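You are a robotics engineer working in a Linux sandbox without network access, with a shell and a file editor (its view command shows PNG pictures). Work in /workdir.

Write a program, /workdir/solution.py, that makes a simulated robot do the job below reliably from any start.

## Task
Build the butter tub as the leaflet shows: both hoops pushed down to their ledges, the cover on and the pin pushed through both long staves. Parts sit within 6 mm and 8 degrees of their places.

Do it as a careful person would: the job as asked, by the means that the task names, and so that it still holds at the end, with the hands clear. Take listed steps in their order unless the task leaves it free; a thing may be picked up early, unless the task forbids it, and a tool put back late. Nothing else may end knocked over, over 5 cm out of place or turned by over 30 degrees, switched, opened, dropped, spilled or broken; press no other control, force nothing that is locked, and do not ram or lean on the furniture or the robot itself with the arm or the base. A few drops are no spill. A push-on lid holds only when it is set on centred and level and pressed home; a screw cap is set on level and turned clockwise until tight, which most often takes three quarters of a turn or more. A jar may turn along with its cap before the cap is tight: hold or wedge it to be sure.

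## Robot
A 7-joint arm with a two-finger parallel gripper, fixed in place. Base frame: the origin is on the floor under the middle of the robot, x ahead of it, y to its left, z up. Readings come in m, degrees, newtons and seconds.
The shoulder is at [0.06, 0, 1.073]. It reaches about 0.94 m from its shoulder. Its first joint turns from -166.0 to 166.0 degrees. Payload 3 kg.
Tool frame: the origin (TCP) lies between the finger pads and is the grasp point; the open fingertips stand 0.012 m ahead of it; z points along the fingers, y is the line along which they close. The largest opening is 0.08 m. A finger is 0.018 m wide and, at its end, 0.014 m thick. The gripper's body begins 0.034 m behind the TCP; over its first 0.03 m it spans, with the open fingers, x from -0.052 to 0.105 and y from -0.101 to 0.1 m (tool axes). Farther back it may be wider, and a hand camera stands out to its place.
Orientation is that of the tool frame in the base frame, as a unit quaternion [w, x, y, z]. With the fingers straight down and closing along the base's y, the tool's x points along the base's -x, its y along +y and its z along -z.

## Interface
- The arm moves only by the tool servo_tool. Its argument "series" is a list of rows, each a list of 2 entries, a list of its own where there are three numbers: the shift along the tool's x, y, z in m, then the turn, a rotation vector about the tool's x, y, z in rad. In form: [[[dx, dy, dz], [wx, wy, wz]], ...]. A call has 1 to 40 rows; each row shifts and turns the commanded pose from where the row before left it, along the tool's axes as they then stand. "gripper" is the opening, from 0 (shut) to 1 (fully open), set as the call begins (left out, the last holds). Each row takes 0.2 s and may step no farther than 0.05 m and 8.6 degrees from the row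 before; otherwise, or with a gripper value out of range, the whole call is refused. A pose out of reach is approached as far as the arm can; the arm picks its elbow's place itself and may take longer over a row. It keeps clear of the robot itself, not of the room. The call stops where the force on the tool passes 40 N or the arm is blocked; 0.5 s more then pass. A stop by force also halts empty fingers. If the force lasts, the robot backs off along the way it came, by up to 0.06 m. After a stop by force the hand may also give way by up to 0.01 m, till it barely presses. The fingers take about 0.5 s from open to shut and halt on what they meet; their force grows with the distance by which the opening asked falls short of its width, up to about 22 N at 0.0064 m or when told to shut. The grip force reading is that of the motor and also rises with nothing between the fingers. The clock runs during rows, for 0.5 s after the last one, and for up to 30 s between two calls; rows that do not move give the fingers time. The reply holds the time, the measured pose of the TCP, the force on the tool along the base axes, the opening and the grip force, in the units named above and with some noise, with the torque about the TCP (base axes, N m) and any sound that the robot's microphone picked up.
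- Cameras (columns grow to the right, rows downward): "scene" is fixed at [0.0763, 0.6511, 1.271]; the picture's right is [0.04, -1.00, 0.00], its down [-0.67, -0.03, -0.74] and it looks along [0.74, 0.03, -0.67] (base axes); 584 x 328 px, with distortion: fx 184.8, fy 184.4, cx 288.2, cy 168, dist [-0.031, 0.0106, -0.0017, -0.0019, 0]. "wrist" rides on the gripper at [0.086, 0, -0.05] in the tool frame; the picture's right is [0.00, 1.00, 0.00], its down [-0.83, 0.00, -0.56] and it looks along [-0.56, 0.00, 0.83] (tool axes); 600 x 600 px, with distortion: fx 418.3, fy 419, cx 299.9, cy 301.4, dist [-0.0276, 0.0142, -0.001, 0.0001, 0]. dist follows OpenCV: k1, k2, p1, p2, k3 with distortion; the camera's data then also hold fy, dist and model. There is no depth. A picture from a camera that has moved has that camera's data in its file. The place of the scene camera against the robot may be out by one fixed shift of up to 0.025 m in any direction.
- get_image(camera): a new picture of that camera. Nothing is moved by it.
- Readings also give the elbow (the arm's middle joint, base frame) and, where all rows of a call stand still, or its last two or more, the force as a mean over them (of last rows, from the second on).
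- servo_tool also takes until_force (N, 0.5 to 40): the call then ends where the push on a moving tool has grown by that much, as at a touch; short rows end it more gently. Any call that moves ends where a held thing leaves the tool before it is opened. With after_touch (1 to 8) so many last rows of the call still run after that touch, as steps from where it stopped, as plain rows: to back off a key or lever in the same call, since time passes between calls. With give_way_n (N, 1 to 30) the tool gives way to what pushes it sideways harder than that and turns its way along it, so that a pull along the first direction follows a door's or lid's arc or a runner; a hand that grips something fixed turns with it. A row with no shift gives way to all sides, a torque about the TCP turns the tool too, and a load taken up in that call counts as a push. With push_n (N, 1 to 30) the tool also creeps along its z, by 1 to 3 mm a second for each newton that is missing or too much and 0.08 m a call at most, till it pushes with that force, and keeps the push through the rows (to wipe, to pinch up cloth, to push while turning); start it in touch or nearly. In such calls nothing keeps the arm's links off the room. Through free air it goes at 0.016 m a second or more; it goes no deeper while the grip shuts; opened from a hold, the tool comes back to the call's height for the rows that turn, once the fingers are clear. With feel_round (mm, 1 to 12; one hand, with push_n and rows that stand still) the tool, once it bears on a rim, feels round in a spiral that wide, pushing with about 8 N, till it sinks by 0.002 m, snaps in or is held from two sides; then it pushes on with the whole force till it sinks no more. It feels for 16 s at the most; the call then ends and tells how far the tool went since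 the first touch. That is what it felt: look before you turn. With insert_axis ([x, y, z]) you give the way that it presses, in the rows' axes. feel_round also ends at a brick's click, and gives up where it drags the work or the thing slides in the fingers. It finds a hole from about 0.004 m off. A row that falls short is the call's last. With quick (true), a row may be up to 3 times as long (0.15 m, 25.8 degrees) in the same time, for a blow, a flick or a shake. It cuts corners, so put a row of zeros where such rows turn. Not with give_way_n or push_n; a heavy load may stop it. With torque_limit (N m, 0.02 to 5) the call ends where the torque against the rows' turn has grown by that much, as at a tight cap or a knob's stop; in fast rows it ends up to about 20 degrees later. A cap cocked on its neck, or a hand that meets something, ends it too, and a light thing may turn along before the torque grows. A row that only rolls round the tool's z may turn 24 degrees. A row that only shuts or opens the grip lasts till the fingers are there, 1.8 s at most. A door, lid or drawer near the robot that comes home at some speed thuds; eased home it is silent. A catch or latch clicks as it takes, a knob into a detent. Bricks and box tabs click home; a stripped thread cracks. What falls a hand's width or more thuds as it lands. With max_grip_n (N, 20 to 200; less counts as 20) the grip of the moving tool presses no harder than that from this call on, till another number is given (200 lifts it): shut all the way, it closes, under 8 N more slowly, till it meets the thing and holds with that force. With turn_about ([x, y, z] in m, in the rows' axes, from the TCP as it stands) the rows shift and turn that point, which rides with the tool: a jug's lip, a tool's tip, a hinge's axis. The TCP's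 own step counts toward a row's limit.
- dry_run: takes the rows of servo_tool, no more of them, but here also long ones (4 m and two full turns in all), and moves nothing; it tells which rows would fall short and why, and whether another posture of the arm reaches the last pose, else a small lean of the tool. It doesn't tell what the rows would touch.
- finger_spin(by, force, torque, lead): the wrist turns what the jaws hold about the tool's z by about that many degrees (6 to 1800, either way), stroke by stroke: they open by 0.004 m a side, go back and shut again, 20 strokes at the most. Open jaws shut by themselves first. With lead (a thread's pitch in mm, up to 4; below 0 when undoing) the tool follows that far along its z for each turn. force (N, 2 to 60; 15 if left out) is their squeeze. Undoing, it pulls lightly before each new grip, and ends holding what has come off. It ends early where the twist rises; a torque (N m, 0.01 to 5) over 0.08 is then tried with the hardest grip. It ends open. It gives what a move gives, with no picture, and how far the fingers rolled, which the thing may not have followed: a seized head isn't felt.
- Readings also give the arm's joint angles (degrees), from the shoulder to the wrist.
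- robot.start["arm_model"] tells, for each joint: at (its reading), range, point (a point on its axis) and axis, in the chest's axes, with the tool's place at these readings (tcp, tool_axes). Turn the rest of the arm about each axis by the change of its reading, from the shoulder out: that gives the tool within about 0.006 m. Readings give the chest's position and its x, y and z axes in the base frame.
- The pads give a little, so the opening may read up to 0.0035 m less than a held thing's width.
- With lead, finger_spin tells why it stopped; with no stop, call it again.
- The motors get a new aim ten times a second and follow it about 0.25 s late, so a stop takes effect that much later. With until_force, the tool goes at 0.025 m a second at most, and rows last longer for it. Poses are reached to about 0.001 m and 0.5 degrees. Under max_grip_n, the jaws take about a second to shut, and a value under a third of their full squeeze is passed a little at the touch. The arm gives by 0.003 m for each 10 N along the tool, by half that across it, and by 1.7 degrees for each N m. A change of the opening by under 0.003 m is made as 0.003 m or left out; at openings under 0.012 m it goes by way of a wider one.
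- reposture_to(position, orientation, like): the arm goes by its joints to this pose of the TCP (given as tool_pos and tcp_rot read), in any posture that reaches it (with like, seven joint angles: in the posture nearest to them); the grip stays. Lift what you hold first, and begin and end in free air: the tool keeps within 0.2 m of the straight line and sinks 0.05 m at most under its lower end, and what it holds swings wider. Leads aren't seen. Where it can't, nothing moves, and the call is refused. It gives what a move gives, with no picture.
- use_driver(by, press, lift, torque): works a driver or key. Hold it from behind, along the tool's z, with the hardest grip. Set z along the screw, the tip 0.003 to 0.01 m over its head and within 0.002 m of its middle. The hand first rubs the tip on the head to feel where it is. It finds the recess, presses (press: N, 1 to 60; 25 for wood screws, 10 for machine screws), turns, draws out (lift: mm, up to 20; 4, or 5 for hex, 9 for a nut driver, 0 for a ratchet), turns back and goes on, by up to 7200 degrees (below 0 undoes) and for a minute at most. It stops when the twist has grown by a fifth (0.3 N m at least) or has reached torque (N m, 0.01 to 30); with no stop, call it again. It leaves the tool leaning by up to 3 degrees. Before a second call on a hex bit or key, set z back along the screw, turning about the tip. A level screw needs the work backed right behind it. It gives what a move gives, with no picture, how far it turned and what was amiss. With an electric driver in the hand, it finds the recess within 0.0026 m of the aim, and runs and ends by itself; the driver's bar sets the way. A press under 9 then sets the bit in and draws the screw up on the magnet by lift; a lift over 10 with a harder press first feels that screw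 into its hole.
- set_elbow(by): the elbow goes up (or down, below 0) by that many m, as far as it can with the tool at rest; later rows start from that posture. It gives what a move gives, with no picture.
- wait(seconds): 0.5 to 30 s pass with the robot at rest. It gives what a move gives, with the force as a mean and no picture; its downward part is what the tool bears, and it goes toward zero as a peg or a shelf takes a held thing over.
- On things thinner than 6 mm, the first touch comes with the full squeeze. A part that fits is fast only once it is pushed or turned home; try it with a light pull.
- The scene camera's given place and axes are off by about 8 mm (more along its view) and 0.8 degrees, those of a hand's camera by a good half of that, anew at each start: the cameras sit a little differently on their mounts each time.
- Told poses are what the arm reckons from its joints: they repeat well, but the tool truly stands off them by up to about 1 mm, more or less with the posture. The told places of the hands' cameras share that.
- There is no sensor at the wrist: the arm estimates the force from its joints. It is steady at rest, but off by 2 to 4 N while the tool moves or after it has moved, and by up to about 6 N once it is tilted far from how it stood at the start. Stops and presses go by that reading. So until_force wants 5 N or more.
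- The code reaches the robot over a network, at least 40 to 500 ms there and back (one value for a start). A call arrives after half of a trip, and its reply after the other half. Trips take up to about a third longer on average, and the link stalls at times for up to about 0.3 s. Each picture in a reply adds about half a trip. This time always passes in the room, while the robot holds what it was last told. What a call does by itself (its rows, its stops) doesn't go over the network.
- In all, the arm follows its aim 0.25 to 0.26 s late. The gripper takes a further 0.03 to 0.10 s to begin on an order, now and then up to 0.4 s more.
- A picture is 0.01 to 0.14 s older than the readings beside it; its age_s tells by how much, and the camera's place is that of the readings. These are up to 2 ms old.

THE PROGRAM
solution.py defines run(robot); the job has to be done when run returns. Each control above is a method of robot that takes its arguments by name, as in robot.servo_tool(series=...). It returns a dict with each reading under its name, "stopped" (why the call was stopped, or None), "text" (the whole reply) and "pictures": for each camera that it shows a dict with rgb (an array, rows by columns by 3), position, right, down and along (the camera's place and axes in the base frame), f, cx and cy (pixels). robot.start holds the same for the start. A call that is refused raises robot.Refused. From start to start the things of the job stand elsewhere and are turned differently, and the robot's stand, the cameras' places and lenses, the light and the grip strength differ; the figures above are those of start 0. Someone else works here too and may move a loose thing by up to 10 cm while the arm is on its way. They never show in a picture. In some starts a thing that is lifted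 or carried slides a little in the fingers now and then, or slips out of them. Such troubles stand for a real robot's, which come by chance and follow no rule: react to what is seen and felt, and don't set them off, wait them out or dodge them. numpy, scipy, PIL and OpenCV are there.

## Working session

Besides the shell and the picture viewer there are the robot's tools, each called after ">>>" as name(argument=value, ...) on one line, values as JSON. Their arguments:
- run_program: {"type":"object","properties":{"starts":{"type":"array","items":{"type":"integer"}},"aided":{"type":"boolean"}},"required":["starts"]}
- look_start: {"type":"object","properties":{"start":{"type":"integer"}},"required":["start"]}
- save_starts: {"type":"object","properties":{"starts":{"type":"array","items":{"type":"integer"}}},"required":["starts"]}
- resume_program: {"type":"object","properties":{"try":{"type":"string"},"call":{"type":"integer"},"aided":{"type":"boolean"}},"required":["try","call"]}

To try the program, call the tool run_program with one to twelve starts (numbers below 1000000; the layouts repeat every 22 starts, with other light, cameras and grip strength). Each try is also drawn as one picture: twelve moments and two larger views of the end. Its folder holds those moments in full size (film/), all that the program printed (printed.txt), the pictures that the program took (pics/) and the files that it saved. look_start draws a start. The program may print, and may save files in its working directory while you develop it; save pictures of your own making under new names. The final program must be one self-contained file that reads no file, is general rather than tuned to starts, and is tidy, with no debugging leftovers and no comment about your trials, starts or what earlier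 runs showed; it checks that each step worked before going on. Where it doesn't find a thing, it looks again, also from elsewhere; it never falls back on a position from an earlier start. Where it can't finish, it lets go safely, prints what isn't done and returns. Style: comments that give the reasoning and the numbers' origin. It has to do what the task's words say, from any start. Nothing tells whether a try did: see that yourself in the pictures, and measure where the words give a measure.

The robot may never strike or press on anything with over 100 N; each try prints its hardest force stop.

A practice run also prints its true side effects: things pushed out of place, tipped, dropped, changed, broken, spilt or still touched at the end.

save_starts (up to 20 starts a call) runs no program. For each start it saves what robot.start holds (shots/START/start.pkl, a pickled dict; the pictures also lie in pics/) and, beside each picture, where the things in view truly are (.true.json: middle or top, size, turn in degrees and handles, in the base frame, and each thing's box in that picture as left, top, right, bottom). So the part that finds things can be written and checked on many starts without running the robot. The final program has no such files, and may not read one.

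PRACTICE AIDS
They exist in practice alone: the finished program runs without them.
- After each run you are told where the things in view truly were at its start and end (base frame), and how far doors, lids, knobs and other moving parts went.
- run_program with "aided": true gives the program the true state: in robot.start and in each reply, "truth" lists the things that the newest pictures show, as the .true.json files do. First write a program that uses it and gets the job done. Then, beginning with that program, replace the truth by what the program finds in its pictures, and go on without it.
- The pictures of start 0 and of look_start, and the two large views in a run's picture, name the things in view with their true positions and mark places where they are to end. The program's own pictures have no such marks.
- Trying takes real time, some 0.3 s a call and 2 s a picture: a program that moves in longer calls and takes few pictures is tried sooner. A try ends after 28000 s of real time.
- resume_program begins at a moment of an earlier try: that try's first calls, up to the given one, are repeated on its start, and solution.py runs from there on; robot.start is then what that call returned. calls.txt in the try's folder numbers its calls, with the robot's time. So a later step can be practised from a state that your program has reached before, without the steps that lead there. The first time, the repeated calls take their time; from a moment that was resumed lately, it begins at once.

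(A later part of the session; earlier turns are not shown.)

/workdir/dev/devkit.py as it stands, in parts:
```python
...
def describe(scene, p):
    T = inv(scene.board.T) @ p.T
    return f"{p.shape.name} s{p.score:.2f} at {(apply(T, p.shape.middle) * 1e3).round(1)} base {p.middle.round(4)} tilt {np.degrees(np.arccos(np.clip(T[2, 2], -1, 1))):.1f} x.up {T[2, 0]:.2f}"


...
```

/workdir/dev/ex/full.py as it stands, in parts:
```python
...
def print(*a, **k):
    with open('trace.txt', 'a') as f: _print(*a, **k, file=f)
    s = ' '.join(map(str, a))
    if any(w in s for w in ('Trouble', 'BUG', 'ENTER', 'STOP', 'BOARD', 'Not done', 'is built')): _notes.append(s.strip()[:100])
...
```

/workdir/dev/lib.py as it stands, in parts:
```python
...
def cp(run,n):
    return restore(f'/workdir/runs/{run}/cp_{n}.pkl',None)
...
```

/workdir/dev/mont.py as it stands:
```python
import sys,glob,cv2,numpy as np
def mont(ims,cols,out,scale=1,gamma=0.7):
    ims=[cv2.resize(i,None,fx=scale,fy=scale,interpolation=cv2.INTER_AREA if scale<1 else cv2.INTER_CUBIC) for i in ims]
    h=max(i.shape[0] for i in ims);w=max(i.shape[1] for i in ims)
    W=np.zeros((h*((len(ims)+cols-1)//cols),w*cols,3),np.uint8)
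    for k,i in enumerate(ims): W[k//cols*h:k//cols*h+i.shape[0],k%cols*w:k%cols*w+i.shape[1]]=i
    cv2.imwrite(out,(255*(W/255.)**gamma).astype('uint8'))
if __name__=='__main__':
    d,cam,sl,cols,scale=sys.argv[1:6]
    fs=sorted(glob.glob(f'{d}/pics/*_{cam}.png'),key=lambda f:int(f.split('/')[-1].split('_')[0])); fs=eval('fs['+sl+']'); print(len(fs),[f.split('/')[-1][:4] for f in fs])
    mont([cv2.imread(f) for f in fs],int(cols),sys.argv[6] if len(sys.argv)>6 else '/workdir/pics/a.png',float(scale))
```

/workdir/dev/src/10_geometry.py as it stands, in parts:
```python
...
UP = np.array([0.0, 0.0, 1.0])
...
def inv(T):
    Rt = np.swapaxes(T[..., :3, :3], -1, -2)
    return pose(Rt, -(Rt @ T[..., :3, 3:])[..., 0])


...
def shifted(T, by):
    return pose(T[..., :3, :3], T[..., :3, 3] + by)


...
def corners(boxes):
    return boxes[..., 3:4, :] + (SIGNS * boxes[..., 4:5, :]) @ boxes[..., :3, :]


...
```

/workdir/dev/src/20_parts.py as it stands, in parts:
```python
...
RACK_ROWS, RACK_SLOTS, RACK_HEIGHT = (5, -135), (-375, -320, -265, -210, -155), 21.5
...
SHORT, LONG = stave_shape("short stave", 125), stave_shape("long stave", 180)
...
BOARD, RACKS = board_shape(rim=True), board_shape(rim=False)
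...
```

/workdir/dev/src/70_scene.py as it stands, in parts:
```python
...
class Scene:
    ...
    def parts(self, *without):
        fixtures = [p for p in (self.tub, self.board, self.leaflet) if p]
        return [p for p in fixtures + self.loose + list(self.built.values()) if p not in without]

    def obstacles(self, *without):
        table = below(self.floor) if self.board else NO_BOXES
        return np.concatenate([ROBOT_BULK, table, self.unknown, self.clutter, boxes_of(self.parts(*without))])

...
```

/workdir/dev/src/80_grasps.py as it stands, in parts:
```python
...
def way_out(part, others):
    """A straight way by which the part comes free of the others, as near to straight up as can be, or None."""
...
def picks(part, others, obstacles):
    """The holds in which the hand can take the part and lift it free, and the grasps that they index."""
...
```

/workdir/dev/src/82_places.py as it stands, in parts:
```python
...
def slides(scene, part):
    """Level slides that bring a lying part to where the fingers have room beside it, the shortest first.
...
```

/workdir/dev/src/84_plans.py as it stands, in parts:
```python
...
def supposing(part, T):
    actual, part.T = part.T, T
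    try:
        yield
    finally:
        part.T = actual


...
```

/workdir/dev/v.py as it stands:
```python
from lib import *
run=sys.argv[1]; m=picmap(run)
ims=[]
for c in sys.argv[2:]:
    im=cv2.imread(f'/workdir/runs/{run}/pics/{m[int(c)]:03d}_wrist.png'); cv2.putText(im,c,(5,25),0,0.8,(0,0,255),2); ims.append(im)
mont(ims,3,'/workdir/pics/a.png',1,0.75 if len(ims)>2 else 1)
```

```bash
cd /workdir/dev && cat > t4.py <<'EOF'
from lib import *
job=cp('043_start252',1570); s=job.scene
for p in s.loose: print(describe(s,p)); 
for p in s.loose:
    if p.shape is SHORT:
        print((inv(s.board.T)@p.T).round(4))
        print('wayout',way_out(p,s.parts(p)),'picks',len(picks(p,s.parts(p),s.obstacles(p))[0]),'failed',len(p.failed))
        sl=list(slides(s,p)); print('slides',len(sl))
        o=[q for q in s.loose if q.shape is SHORT and q is not p][0]
        with supposing(o,shifted(o.T,UP)):
            print(' alone: picks',len(picks(p,s.parts(p),s.obstacles(p))[0]), 'slides',len(list(slides(s,p))))
print(RACK_SLOTS,RACK_ROWS); print(corners(BOARD.boxes).min(1),corners(BOARD.boxes).max(1))
EOF
python t4.py; grep -n "" ../runs/043_start252/truth.txt | tail -2 | cut -c1-900; python v.py 043_start252 1568 1565 1562 1559; grep get_image ../runs/043_start252/calls.txt | tail -30 | cut -c1-60 | tr '\n' ';'
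```

```text
light hoop s0.71 at [174.7  24.9   8.2] base [0.6638 0.291  0.7378] tilt 0.1 x.up -0.00
dark hoop s0.76 at [ 420.8 -145.8    8.6] base [ 0.7172 -0.0037  0.7381] tilt 0.1 x.up -0.00
cover s0.80 at [321.8  20.   15.5] base [0.7644 0.1836 0.7451] tilt 0.1 x.up -0.00
short stave s0.71 at [-194.5  -61.     6.5] base [0.3419 0.4912 0.7362] tilt 93.9 x.up -1.00
pin s0.84 at [ 143.  -144.     7.8] base [0.522  0.194  0.7374] tilt 87.6 x.up -1.00
short stave s0.75 at [-176.6  -85.6   15. ] base [0.3371 0.4612 0.7446] tilt 92.8 x.up -0.79
[[-0.0612  0.1474  0.9872 -0.2557]
 [ 0.0466  0.9884 -0.1447 -0.0523]
 [-0.997   0.0371 -0.0673  0.0177]
 [ 0.      0.      0.      1.    ]]
wayout None picks 0 failed 0
slides 0
 alone: picks 0 slides 43
[[-0.0389  0.0285  0.9988 -0.2388]
 [ 0.6066  0.795   0.0009 -0.0899]
 [-0.7941  0.6059 -0.0482  0.0236]
 [ 0.      0.      0.      1.    ]]
wayout [0.   0.   0.06] picks 0 failed 0
slides 0
 alone: picks 0 slides 40
(-375, -320, -265, -210, -155) (5, -135)
[[-0.43  -0.215 -0.012]
 [-0.4   -0.026  0.   ]
 [-0.4   -0.166  0.   ]
 [-0.055 -0.175  0.   ]
 [ 0.025 -0.175  0.   ]] [[ 0.43    0.115   0.    ]
 [-0.13    0.036   0.0215]
 [-0.13   -0.104   0.0215]
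 [-0.045  -0.145   0.0175]
 [ 0.035  -0.145   0.0175]]
426:[1567, [{"name": "long stave", "centre": [0.568, 0.353, 0.825], "size": [0.014, 0.042, 0.18], "yaw": -45.0, "tilt": 0, "foot_top_z": [0.735, 0.915]}, {"name": "short stave", "centre": [0.532, 0.335, 0.797], "size": [0.014, 0.042, 0.125], "yaw": -82.0, "tilt": 0, "foot_top_z": [0.735, 0.86]}, {"name": "short stave", "centre": [0.343, 0.491, 0.736], "size": [0.014, 0.042, 0.125], "yaw": 78.0, "tilt": 94, "foot_top_z": [0.723, 0.749]}, {"name": "short stave", "centre": [0.338, 0.46, 0.745], "size": [0.014, 0.042, 0.125], "yaw": 49.0, "tilt": 93, "foot_top_z": [0.724, 0.766]}, {"name": "short stave", "centre": [0.584, 0.387, 0.797], "size": [0.014, 0.042, 0.125], "yaw": -9.0, "tilt": 0, "foot_top_z": [0.735, 0.86]}, {"name": "long stave", "centre": [0.48, 0.441, 0.825], "size": [0.014, 0.042, 0.18], "yaw": 134.0, "tilt": 0, "foot_top_z": [0.735, 0.915]}, {"name": "short stave", "centre":
427:[1570, [{"name": "long stave", "centre": [0.568, 0.353, 0.825], "size": [0.014, 0.042, 0.18], "yaw": -45.0, "tilt": 0, "foot_top_z": [0.735, 0.915]}, {"name": "short stave", "centre": [0.532, 0.335, 0.797], "size": [0.014, 0.042, 0.125], "yaw": -82.0, "tilt": 0, "foot_top_z": [0.735, 0.86]}, {"name": "short stave", "centre": [0.343, 0.491, 0.736], "size": [0.014, 0.042, 0.125], "yaw": 78.0, "tilt": 94, "foot_top_z": [0.723, 0.749]}, {"name": "short stave", "centre": [0.338, 0.46, 0.745], "size": [0.014, 0.042, 0.125], "yaw": 49.0, "tilt": 93, "foot_top_z": [0.724, 0.766]}, {"name": "short stave", "centre": [0.584, 0.387, 0.797], "size": [0.014, 0.042, 0.125], "yaw": -9.0, "tilt": 0, "foot_top_z": [0.735, 0.86]}, {"name": "long stave", "centre": [0.48, 0.441, 0.825], "size": [0.014, 0.042, 0.18], "yaw": 134.0, "tilt": 0, "foot_top_z":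 [0.735, 0.915]}, {"name": "short stave", "centre":
1479 1931.1 s get_image;1482 1933.9 s get_image;1485 1937.2 s get_image;1488 1939.6 s get_image;1491 1942.2 s get_image;1495 1946.6 s get_image;1498 1958.2 s get_image;1501 1961.5 s get_image;1505 1968.0 s get_image;1508 1970.4 s get_image;1511 1974.5 s get_image;1514 1976.9 s get_image;1517 1979.6 s get_image;1520 1982.2 s get_image;1523 1985.3 s get_image;1526 1987.9 s get_image;1529 1990.4 s get_image;1533 1993.7 s get_image;1537 1997.0 s get_image;1540 1999.5 s get_image;1543 2002.7 s get_image;1546 2005.9 s get_image;1549 2008.3 s get_image;1552 2010.8 s get_image;1555 2013.2 s get_image;1558 2016.1 s get_image;1561 2019.1 s get_image;1564 2023.1 s get_image;1567 2025.5 s get_image;1570 2029.8 s get_image;Traceback (most recent call last):
  File "/workdir/dev/v.py", line 5, in <module>
    im=cv2.imread(f'/workdir/runs/{run}/pics/{m[int(c)]:03d}_wrist.png'); cv2.putText(im,c,(5,25),0,0.8,(0,0,255),2); ims.append(im)
                                              ~^^^^^^^^
KeyError: 1568
```

```bash
cd /workdir/dev && cat src/20_parts.py; cat v.py
```

```text
# ------------------------------------------------------------------ the kit
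# Sizes in mm, measured by fitting these same outlines to close pictures of the parts.


def loft(rings, caps=True):
    """Edges (start, end and both face normals) of a solid stacked from counter-clockwise rings along z."""
    S = np.asarray(rings, float) * MM
    nxt = np.roll(S, -1, 1)
    side = unit(np.cross(unit(nxt[1:] - S[:-1]), unit(S[1:] - nxt[:-1])))
    cap = np.tile(UP, (1, S.shape[1], 1))
    faces = np.concatenate([-cap if caps else side[:1], side, cap])
    groups = ((S, S[:-1]), (nxt, S[1:]), (faces[:-1], side), (faces[1:], np.roll(side, 1, 1)))
    return np.stack([np.concatenate([g.reshape(-1, 3) for g in group]) for group in groups], 1)


def outline(ring, z, inward=False):
    """The top edge of an upright wall; inward where the wall faces the ring's middle."""
    A = np.c_[ring, np.full(len(ring), z)] * MM
    B = np.roll(A, -1, 0)
    wall = np.cross(unit(B - A), UP)
    return np.stack([A, B, np.tile(UP, (len(A), 1)), -wall if inward else wall], 1)


def circle(radius, n=48, phase=0.0):
    return radius * level_dir(phase + np.arange(n) * 2 * np.pi / n)[:, :2]


def rectangle(x, y):
    return np.array([(x[0], y[0]), (x[1], y[0]), (x[1], y[1]), (x[0], y[1])], float)


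def at_height(ring, z):
    return np.c_[ring, np.full(len(ring), z)]


def carried(T, edges):
    return np.concatenate([apply(T, edges[:, :2]), edges[:, 2:] @ T[:3, :3].T], 1)


def ring_boxes(inner, outer, z, n=20):
    half = (inner + outer) / 2 * np.tan(np.pi / n)
    return placed(pose(rot(2, np.arange(n) * 2 * np.pi / n)),
                  np.array([box((inner, outer), (-half, half), z)]))[:, 0]


def disc_boxes(apothem, z, n=10):
    """A regular polygon as the union of the strips between its opposite sides."""
    half = apothem * np.tan(np.pi / n)
    return placed(pose(rot(2, np.arange(n // 2) * 2 * np.pi / n)),
                  np.array([box((-apothem, apothem), (-half, half), z)]))[:, 0]


class Shape:
    """A part's edges as sample points, the boxes round it, and boxes within it that hide its far edges."""

    def __init__(self, name, edges, boxes, core=NO_BOXES, step=0.006):
        self.name, self.boxes, self.core = name, np.array(boxes), np.array(core)
        self.edges = edges = np.concatenate(edges)
        length = norm(edges[:, 1] - edges[:, 0], axis=1)
        bend = angle_between(edges[:, 2], edges[:, 3])
        keep = (length > 1.5 * MM) & (bend > 2 * DEG)
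        edges, length, bend = edges[keep], length[keep], bend[keep]
        count = np.maximum(1, np.round(length / step)).astype(int)
        e = np.repeat(np.arange(len(edges)), count)
        f = np.concatenate([(np.arange(c) + 0.5) / c for c in count])[:, None]
        self.points = edges[e, 0] + f * (edges[e, 1] - edges[e, 0])
        self.along = unit(edges[e, 1] - edges[e, 0])
        self.normals = edges[e, 2:]
        self.length = (length / count)[e]
        # The facets of a round surface show only where they form its outline.
        self.crease = bend[e] > 32 * DEG
        tips = corners(self.boxes).reshape(-1, 3)
        self.middle = (tips.min(0) + tips.max(0)) / 2
        self.size = norm(tips - self.middle, axis=1).max()


def stave_shape(name, height):
    """Origin: foot of the flat inner face. x points out of the tub and z up the stave."""
    def section(z, thick, cut=0.0, inner=0.0):
        # The sides are bevelled by 18 degrees (ten staves); the outer face is an arc.
        corner = thick - 3.1 * (56 + thick) / 70
        half = [17.5 + 0.325 * x - cut for x in (inner, corner)]
        arc = [(thick - (thick - corner) * s * s, half[1] * s, z) for s in np.linspace(-1, 1, 5)]
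        return [(inner, half[0], z), (inner, -half[0], z)] + arc

    edges = [loft([section(0, 12.7, 2.7, 2.3), section(5.5, 14), section(52, 14), section(55, 11),
                   section(95, 11), section(98, 8), *[section(125, 8)] * (height > 125),
                   section(height - 5, 8), section(height, 6)])]
    if name == "long stave":
        for x, sign in ((0, -1), (8, 1)):
            rim = outline(circle(HOLE_RADIUS / MM, 12), 0, inward=True)
            edges.append(carried(pose(axes((sign, 0, 0), UP), (x * MM, 0, HOLE_HEIGHT)), rim))
    steps = ((14, 21, (0, 55)), (11, 20, (55, 98)), (8, 19.2, (98, height)))
    shape = Shape(name, edges, [box((0, t), (-w, w), z) for t, w, z in steps],
                  [box((0.4, t - 3.2), (-17.3, 17.3), (max(z[0] - 3, 5), z[1] - 3)) for t, _, z in steps])
    shape.height = height * MM
    # For rough searches: some points on the sharp edges, and the straight edges that a line
    # in space may be, each with the number of turns to try about it.
    lengthwise = np.flatnonzero(shape.crease & (np.abs(shape.along[:, 2]) > 0.95))
    crosswise = np.flatnonzero(shape.crease & (np.abs(shape.along[:, 1]) > 0.9)
                               & (np.abs(np.abs(shape.points[:, 1]) - 0.011) < 0.006))
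    crosswise = crosswise[np.abs(shape.points[crosswise, 2] - shape.middle[2]) > 0.058]
    shape.sparse = np.r_[lengthwise[::3], crosswise]
    y = shape.points[shape.sparse, 1]
    side = np.arange(len(y)) < len(lengthwise[::3])
    shape.regions = np.float32([side & (y > 0), side & (y < 0), ~side]).T
    runs = [((0, 17.5, 3), (0, 17.5, height)), ((10.9, 21, 5), (10.9, 21, 52)), ((8, 20.1, 55), (8, 20.1, 95)),
            ((11.5, 21.2, 5), (7.5, 20, 95)), ((11.5, 21.2, 5), (4, 19, height)), ((5.2, 19.2, 98), (5.2, 19.2, height))]
    shape.anchors = [(*(np.array(run) * (MM, side * MM, MM)), 48) for run in runs for side in (-1, 1)]
    shape.anchors += [(*(np.array([(x, -18, z), (x, 18, z)]) * MM), 120)
                      for x, z in ((2, 0), (11, 3), (11, 53), (8, 96), (2, height))]
    return shape


@lru_cache(maxsize=None)
def crown_shape(stave, free_sides):
    """Joints hardly show, so a stave in the tub is known by its top and by its free sides (1 toward y, -1 away)."""
    y, z = stave.edges[:, :2, 1], stave.edges[:, :2, 2]
    at_side = np.abs(y).min(1) > 0.017
    shows = np.where(at_side, np.isin(np.sign(y[:, 0]), free_sides) & (z.min(1) > 0.05) | (z.max(1) > 0.13), z.min(1) > 0.119)
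    return Shape(stave.name, [stave.edges[shows]], stave.boxes, stave.core, step=0.005)


def hoop_shape(name, inner):
    """Origin: middle of the lower rim. The wall is 4.5 mm thick and 17 mm high."""
    outer = inner + 4.5
    rims = np.concatenate([outline(circle(outer), 17), outline(circle(inner), 17, inward=True)])
    lower = carried(pose(rot(0, np.pi), (0, 0, 17 * MM)), rims)
    shape = Shape(name, [rims, lower], ring_boxes(inner, outer, (0, 17)),
                  ring_boxes(inner + 1, outer - 1.5, (1, 16)), step=0.009)
    shape.radius = (inner + outer) / 2 * MM
    return shape


def cover_shape():
    """Origin: middle of the plug's underside. x runs along the handle, from flat to flat."""
    first = np.arccos(53.5 / 63)
    angles = np.linspace(first, np.pi - first, 11)
    rim = 63 * level_dir(np.r_[angles, angles + np.pi])[:, :2]
    handle = rectangle((-39.9, 39.9), (-7.9, 7.9))
    edges = [loft([at_height(rim, 8.4), at_height(rim, 17)]),
             loft([at_height(handle, 17), at_height(handle, 31.6)], caps=False)]
    grip = box((-40, 40), (-8, 8), (17, 32))
    boxes = [grip, box((-53.5, 53.5), (-40, 40), (0, 17)), box((-42, 42), (-54, 54), (0, 17)),
             box((-25, 25), (-62, 62), (8, 17))]
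    core = [grown(grip, -MM), box((-52, 52), (-33, 33), (9, 16.5)), box((-33, 33), (-52, 52), (9, 16.5))]
    return Shape("cover", edges, boxes, core, step=0.008)


def pin_shape():
    """Origin: the tip. z runs to the head."""
    profile = ((3, 0), (5, 5), (5, 145), (9.9, 145.01), (9.9, 171.5))
    return Shape("pin", [loft([at_height(circle(r, 20), z) for r, z in profile])],
                 [box((-5, 5), (-5, 5), (0, 145)), box((-9.5, 9.5), (-9.5, 9.5), (145, 171.5))],
                 [box((-3.3, 3.3), (-3.3, 3.3), (1, 146)), box((-6.8, 6.8), (-6.8, 6.8), (145.5, 171))])


def bottom_shape(rim):
    """Origin: middle of the underside. x points at one of the ten flats of the floor."""
    floor = circle(53.1 / np.cos(np.pi / 10), 10, np.pi / 10)
    edges = [outline(floor, 26), outline(circle(74.5), 28), outline(circle(71.05), 28, inward=True)]
    return Shape("tub bottom", edges if rim else edges[:1],
                 np.concatenate([ring_boxes(71, 74.5, (0, 28)), disc_boxes(54.5, (0, 26))]),
                 np.concatenate([ring_boxes(71.3, 73.3, (0, 27)), disc_boxes(52.3, (0, 25))]), step=0.008)


def board_shape(rim):
    """Origin: on the board's face where the tub belongs. The two racks lie toward -x."""
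    edges = [outline(rectangle((-430, 430), (-215, 115)), -1.8)] * rim      # below its eased corner
    boxes = [box((-430, 430), (-215, 115), (-12, 0))]
    for y in RACK_ROWS:
        edges.append(outline(rectangle((-400, -130), (y - 31, y + 31)), RACK_HEIGHT))
        boxes.append(box((-400, -130), (y - 31, y + 31), (0, RACK_HEIGHT)))
        edges += [outline(rectangle((x - 8, x + 8), (y - 23.5, y + 23.5)), RACK_HEIGHT, inward=True)
                  for x in RACK_SLOTS]
    rests = [box((x - 5, x + 5), (-175, -145), (0, 17.5)) for x in (-50, 30)]       # for the pin
    # Between its slots a rack is solid.
    ends = np.r_[-400, np.add.outer(RACK_SLOTS, (-8, 8)).ravel(), -130].reshape(-1, 2)
    core = [box(x, (y - 31, y + 31), (0, RACK_HEIGHT)) for x in ends for y in RACK_ROWS]
    core += [box((-400, -130), (y + s * 23.5, y + s * 31), (0, RACK_HEIGHT)) for s in (-1, 1) for y in RACK_ROWS]
    # The rests are solid up to their notches.
    core += [box((x - 5, x + 5), (-174, -146), (0, 12)) for x in (-50, 30)]
    return Shape("board", edges, boxes + rests, grown(np.array(boxes[:1] + core), -MM), step=0.012)


RACK_ROWS, RACK_SLOTS, RACK_HEIGHT = (5, -135), (-375, -320, -265, -210, -155), 21.5
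BOARD_THICKNESS = 0.010
HOLE_HEIGHT, HOLE_RADIUS = 0.158, 0.0062
SHORT, LONG = stave_shape("short stave", 125), stave_shape("long stave", 180)
LIGHT_HOOP, DARK_HOOP = hoop_shape("light hoop", 66.6), hoop_shape("dark hoop", 63.6)
BOTTOM, FLOOR = bottom_shape(rim=True), bottom_shape(rim=False)
BOARD, RACKS = board_shape(rim=True), board_shape(rim=False)
COVER, PIN = cover_shape(), pin_shape()


class Part:
    """A shape and the pose at which it was last seen."""

    def __init__(self, shape, T, score=0.0):
        self.shape, self.T, self.score = shape, T, score
        self.gain = self.lead = self.shown = 0.0
        self.failed = []        # grasps that did not hold, as tool poses in the part's frame
        self.shoves = 0         # how often it was moved only to make room
        self.doubts = 0         # how many close looks running did not bear it out

    @property
    def boxes(self):
        return placed(self.T, self.shape.boxes)

    @property
    def middle(self):
        return apply(self.T, self.shape.middle)


def boxes_of(parts):
    return np.concatenate([NO_BOXES] + [part.boxes for part in parts])


from lib import *
run=sys.argv[1]; m=picmap(run)
ims=[]
for c in sys.argv[2:]:
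    im=cv2.imread(f'/workdir/runs/{run}/pics/{m[int(c)]:03d}_wrist.png'); cv2.putText(im,c,(5,25),0,0.8,(0,0,255),2); ims.append(im)
mont(ims,3,'/workdir/pics/a.png',1,0.75 if len(ims)>2 else 1)
```

```bash
cd /workdir/dev && python v.py 043_start252 1498 1501 1505 1508 1511 1514
```

```text
(no output)
```

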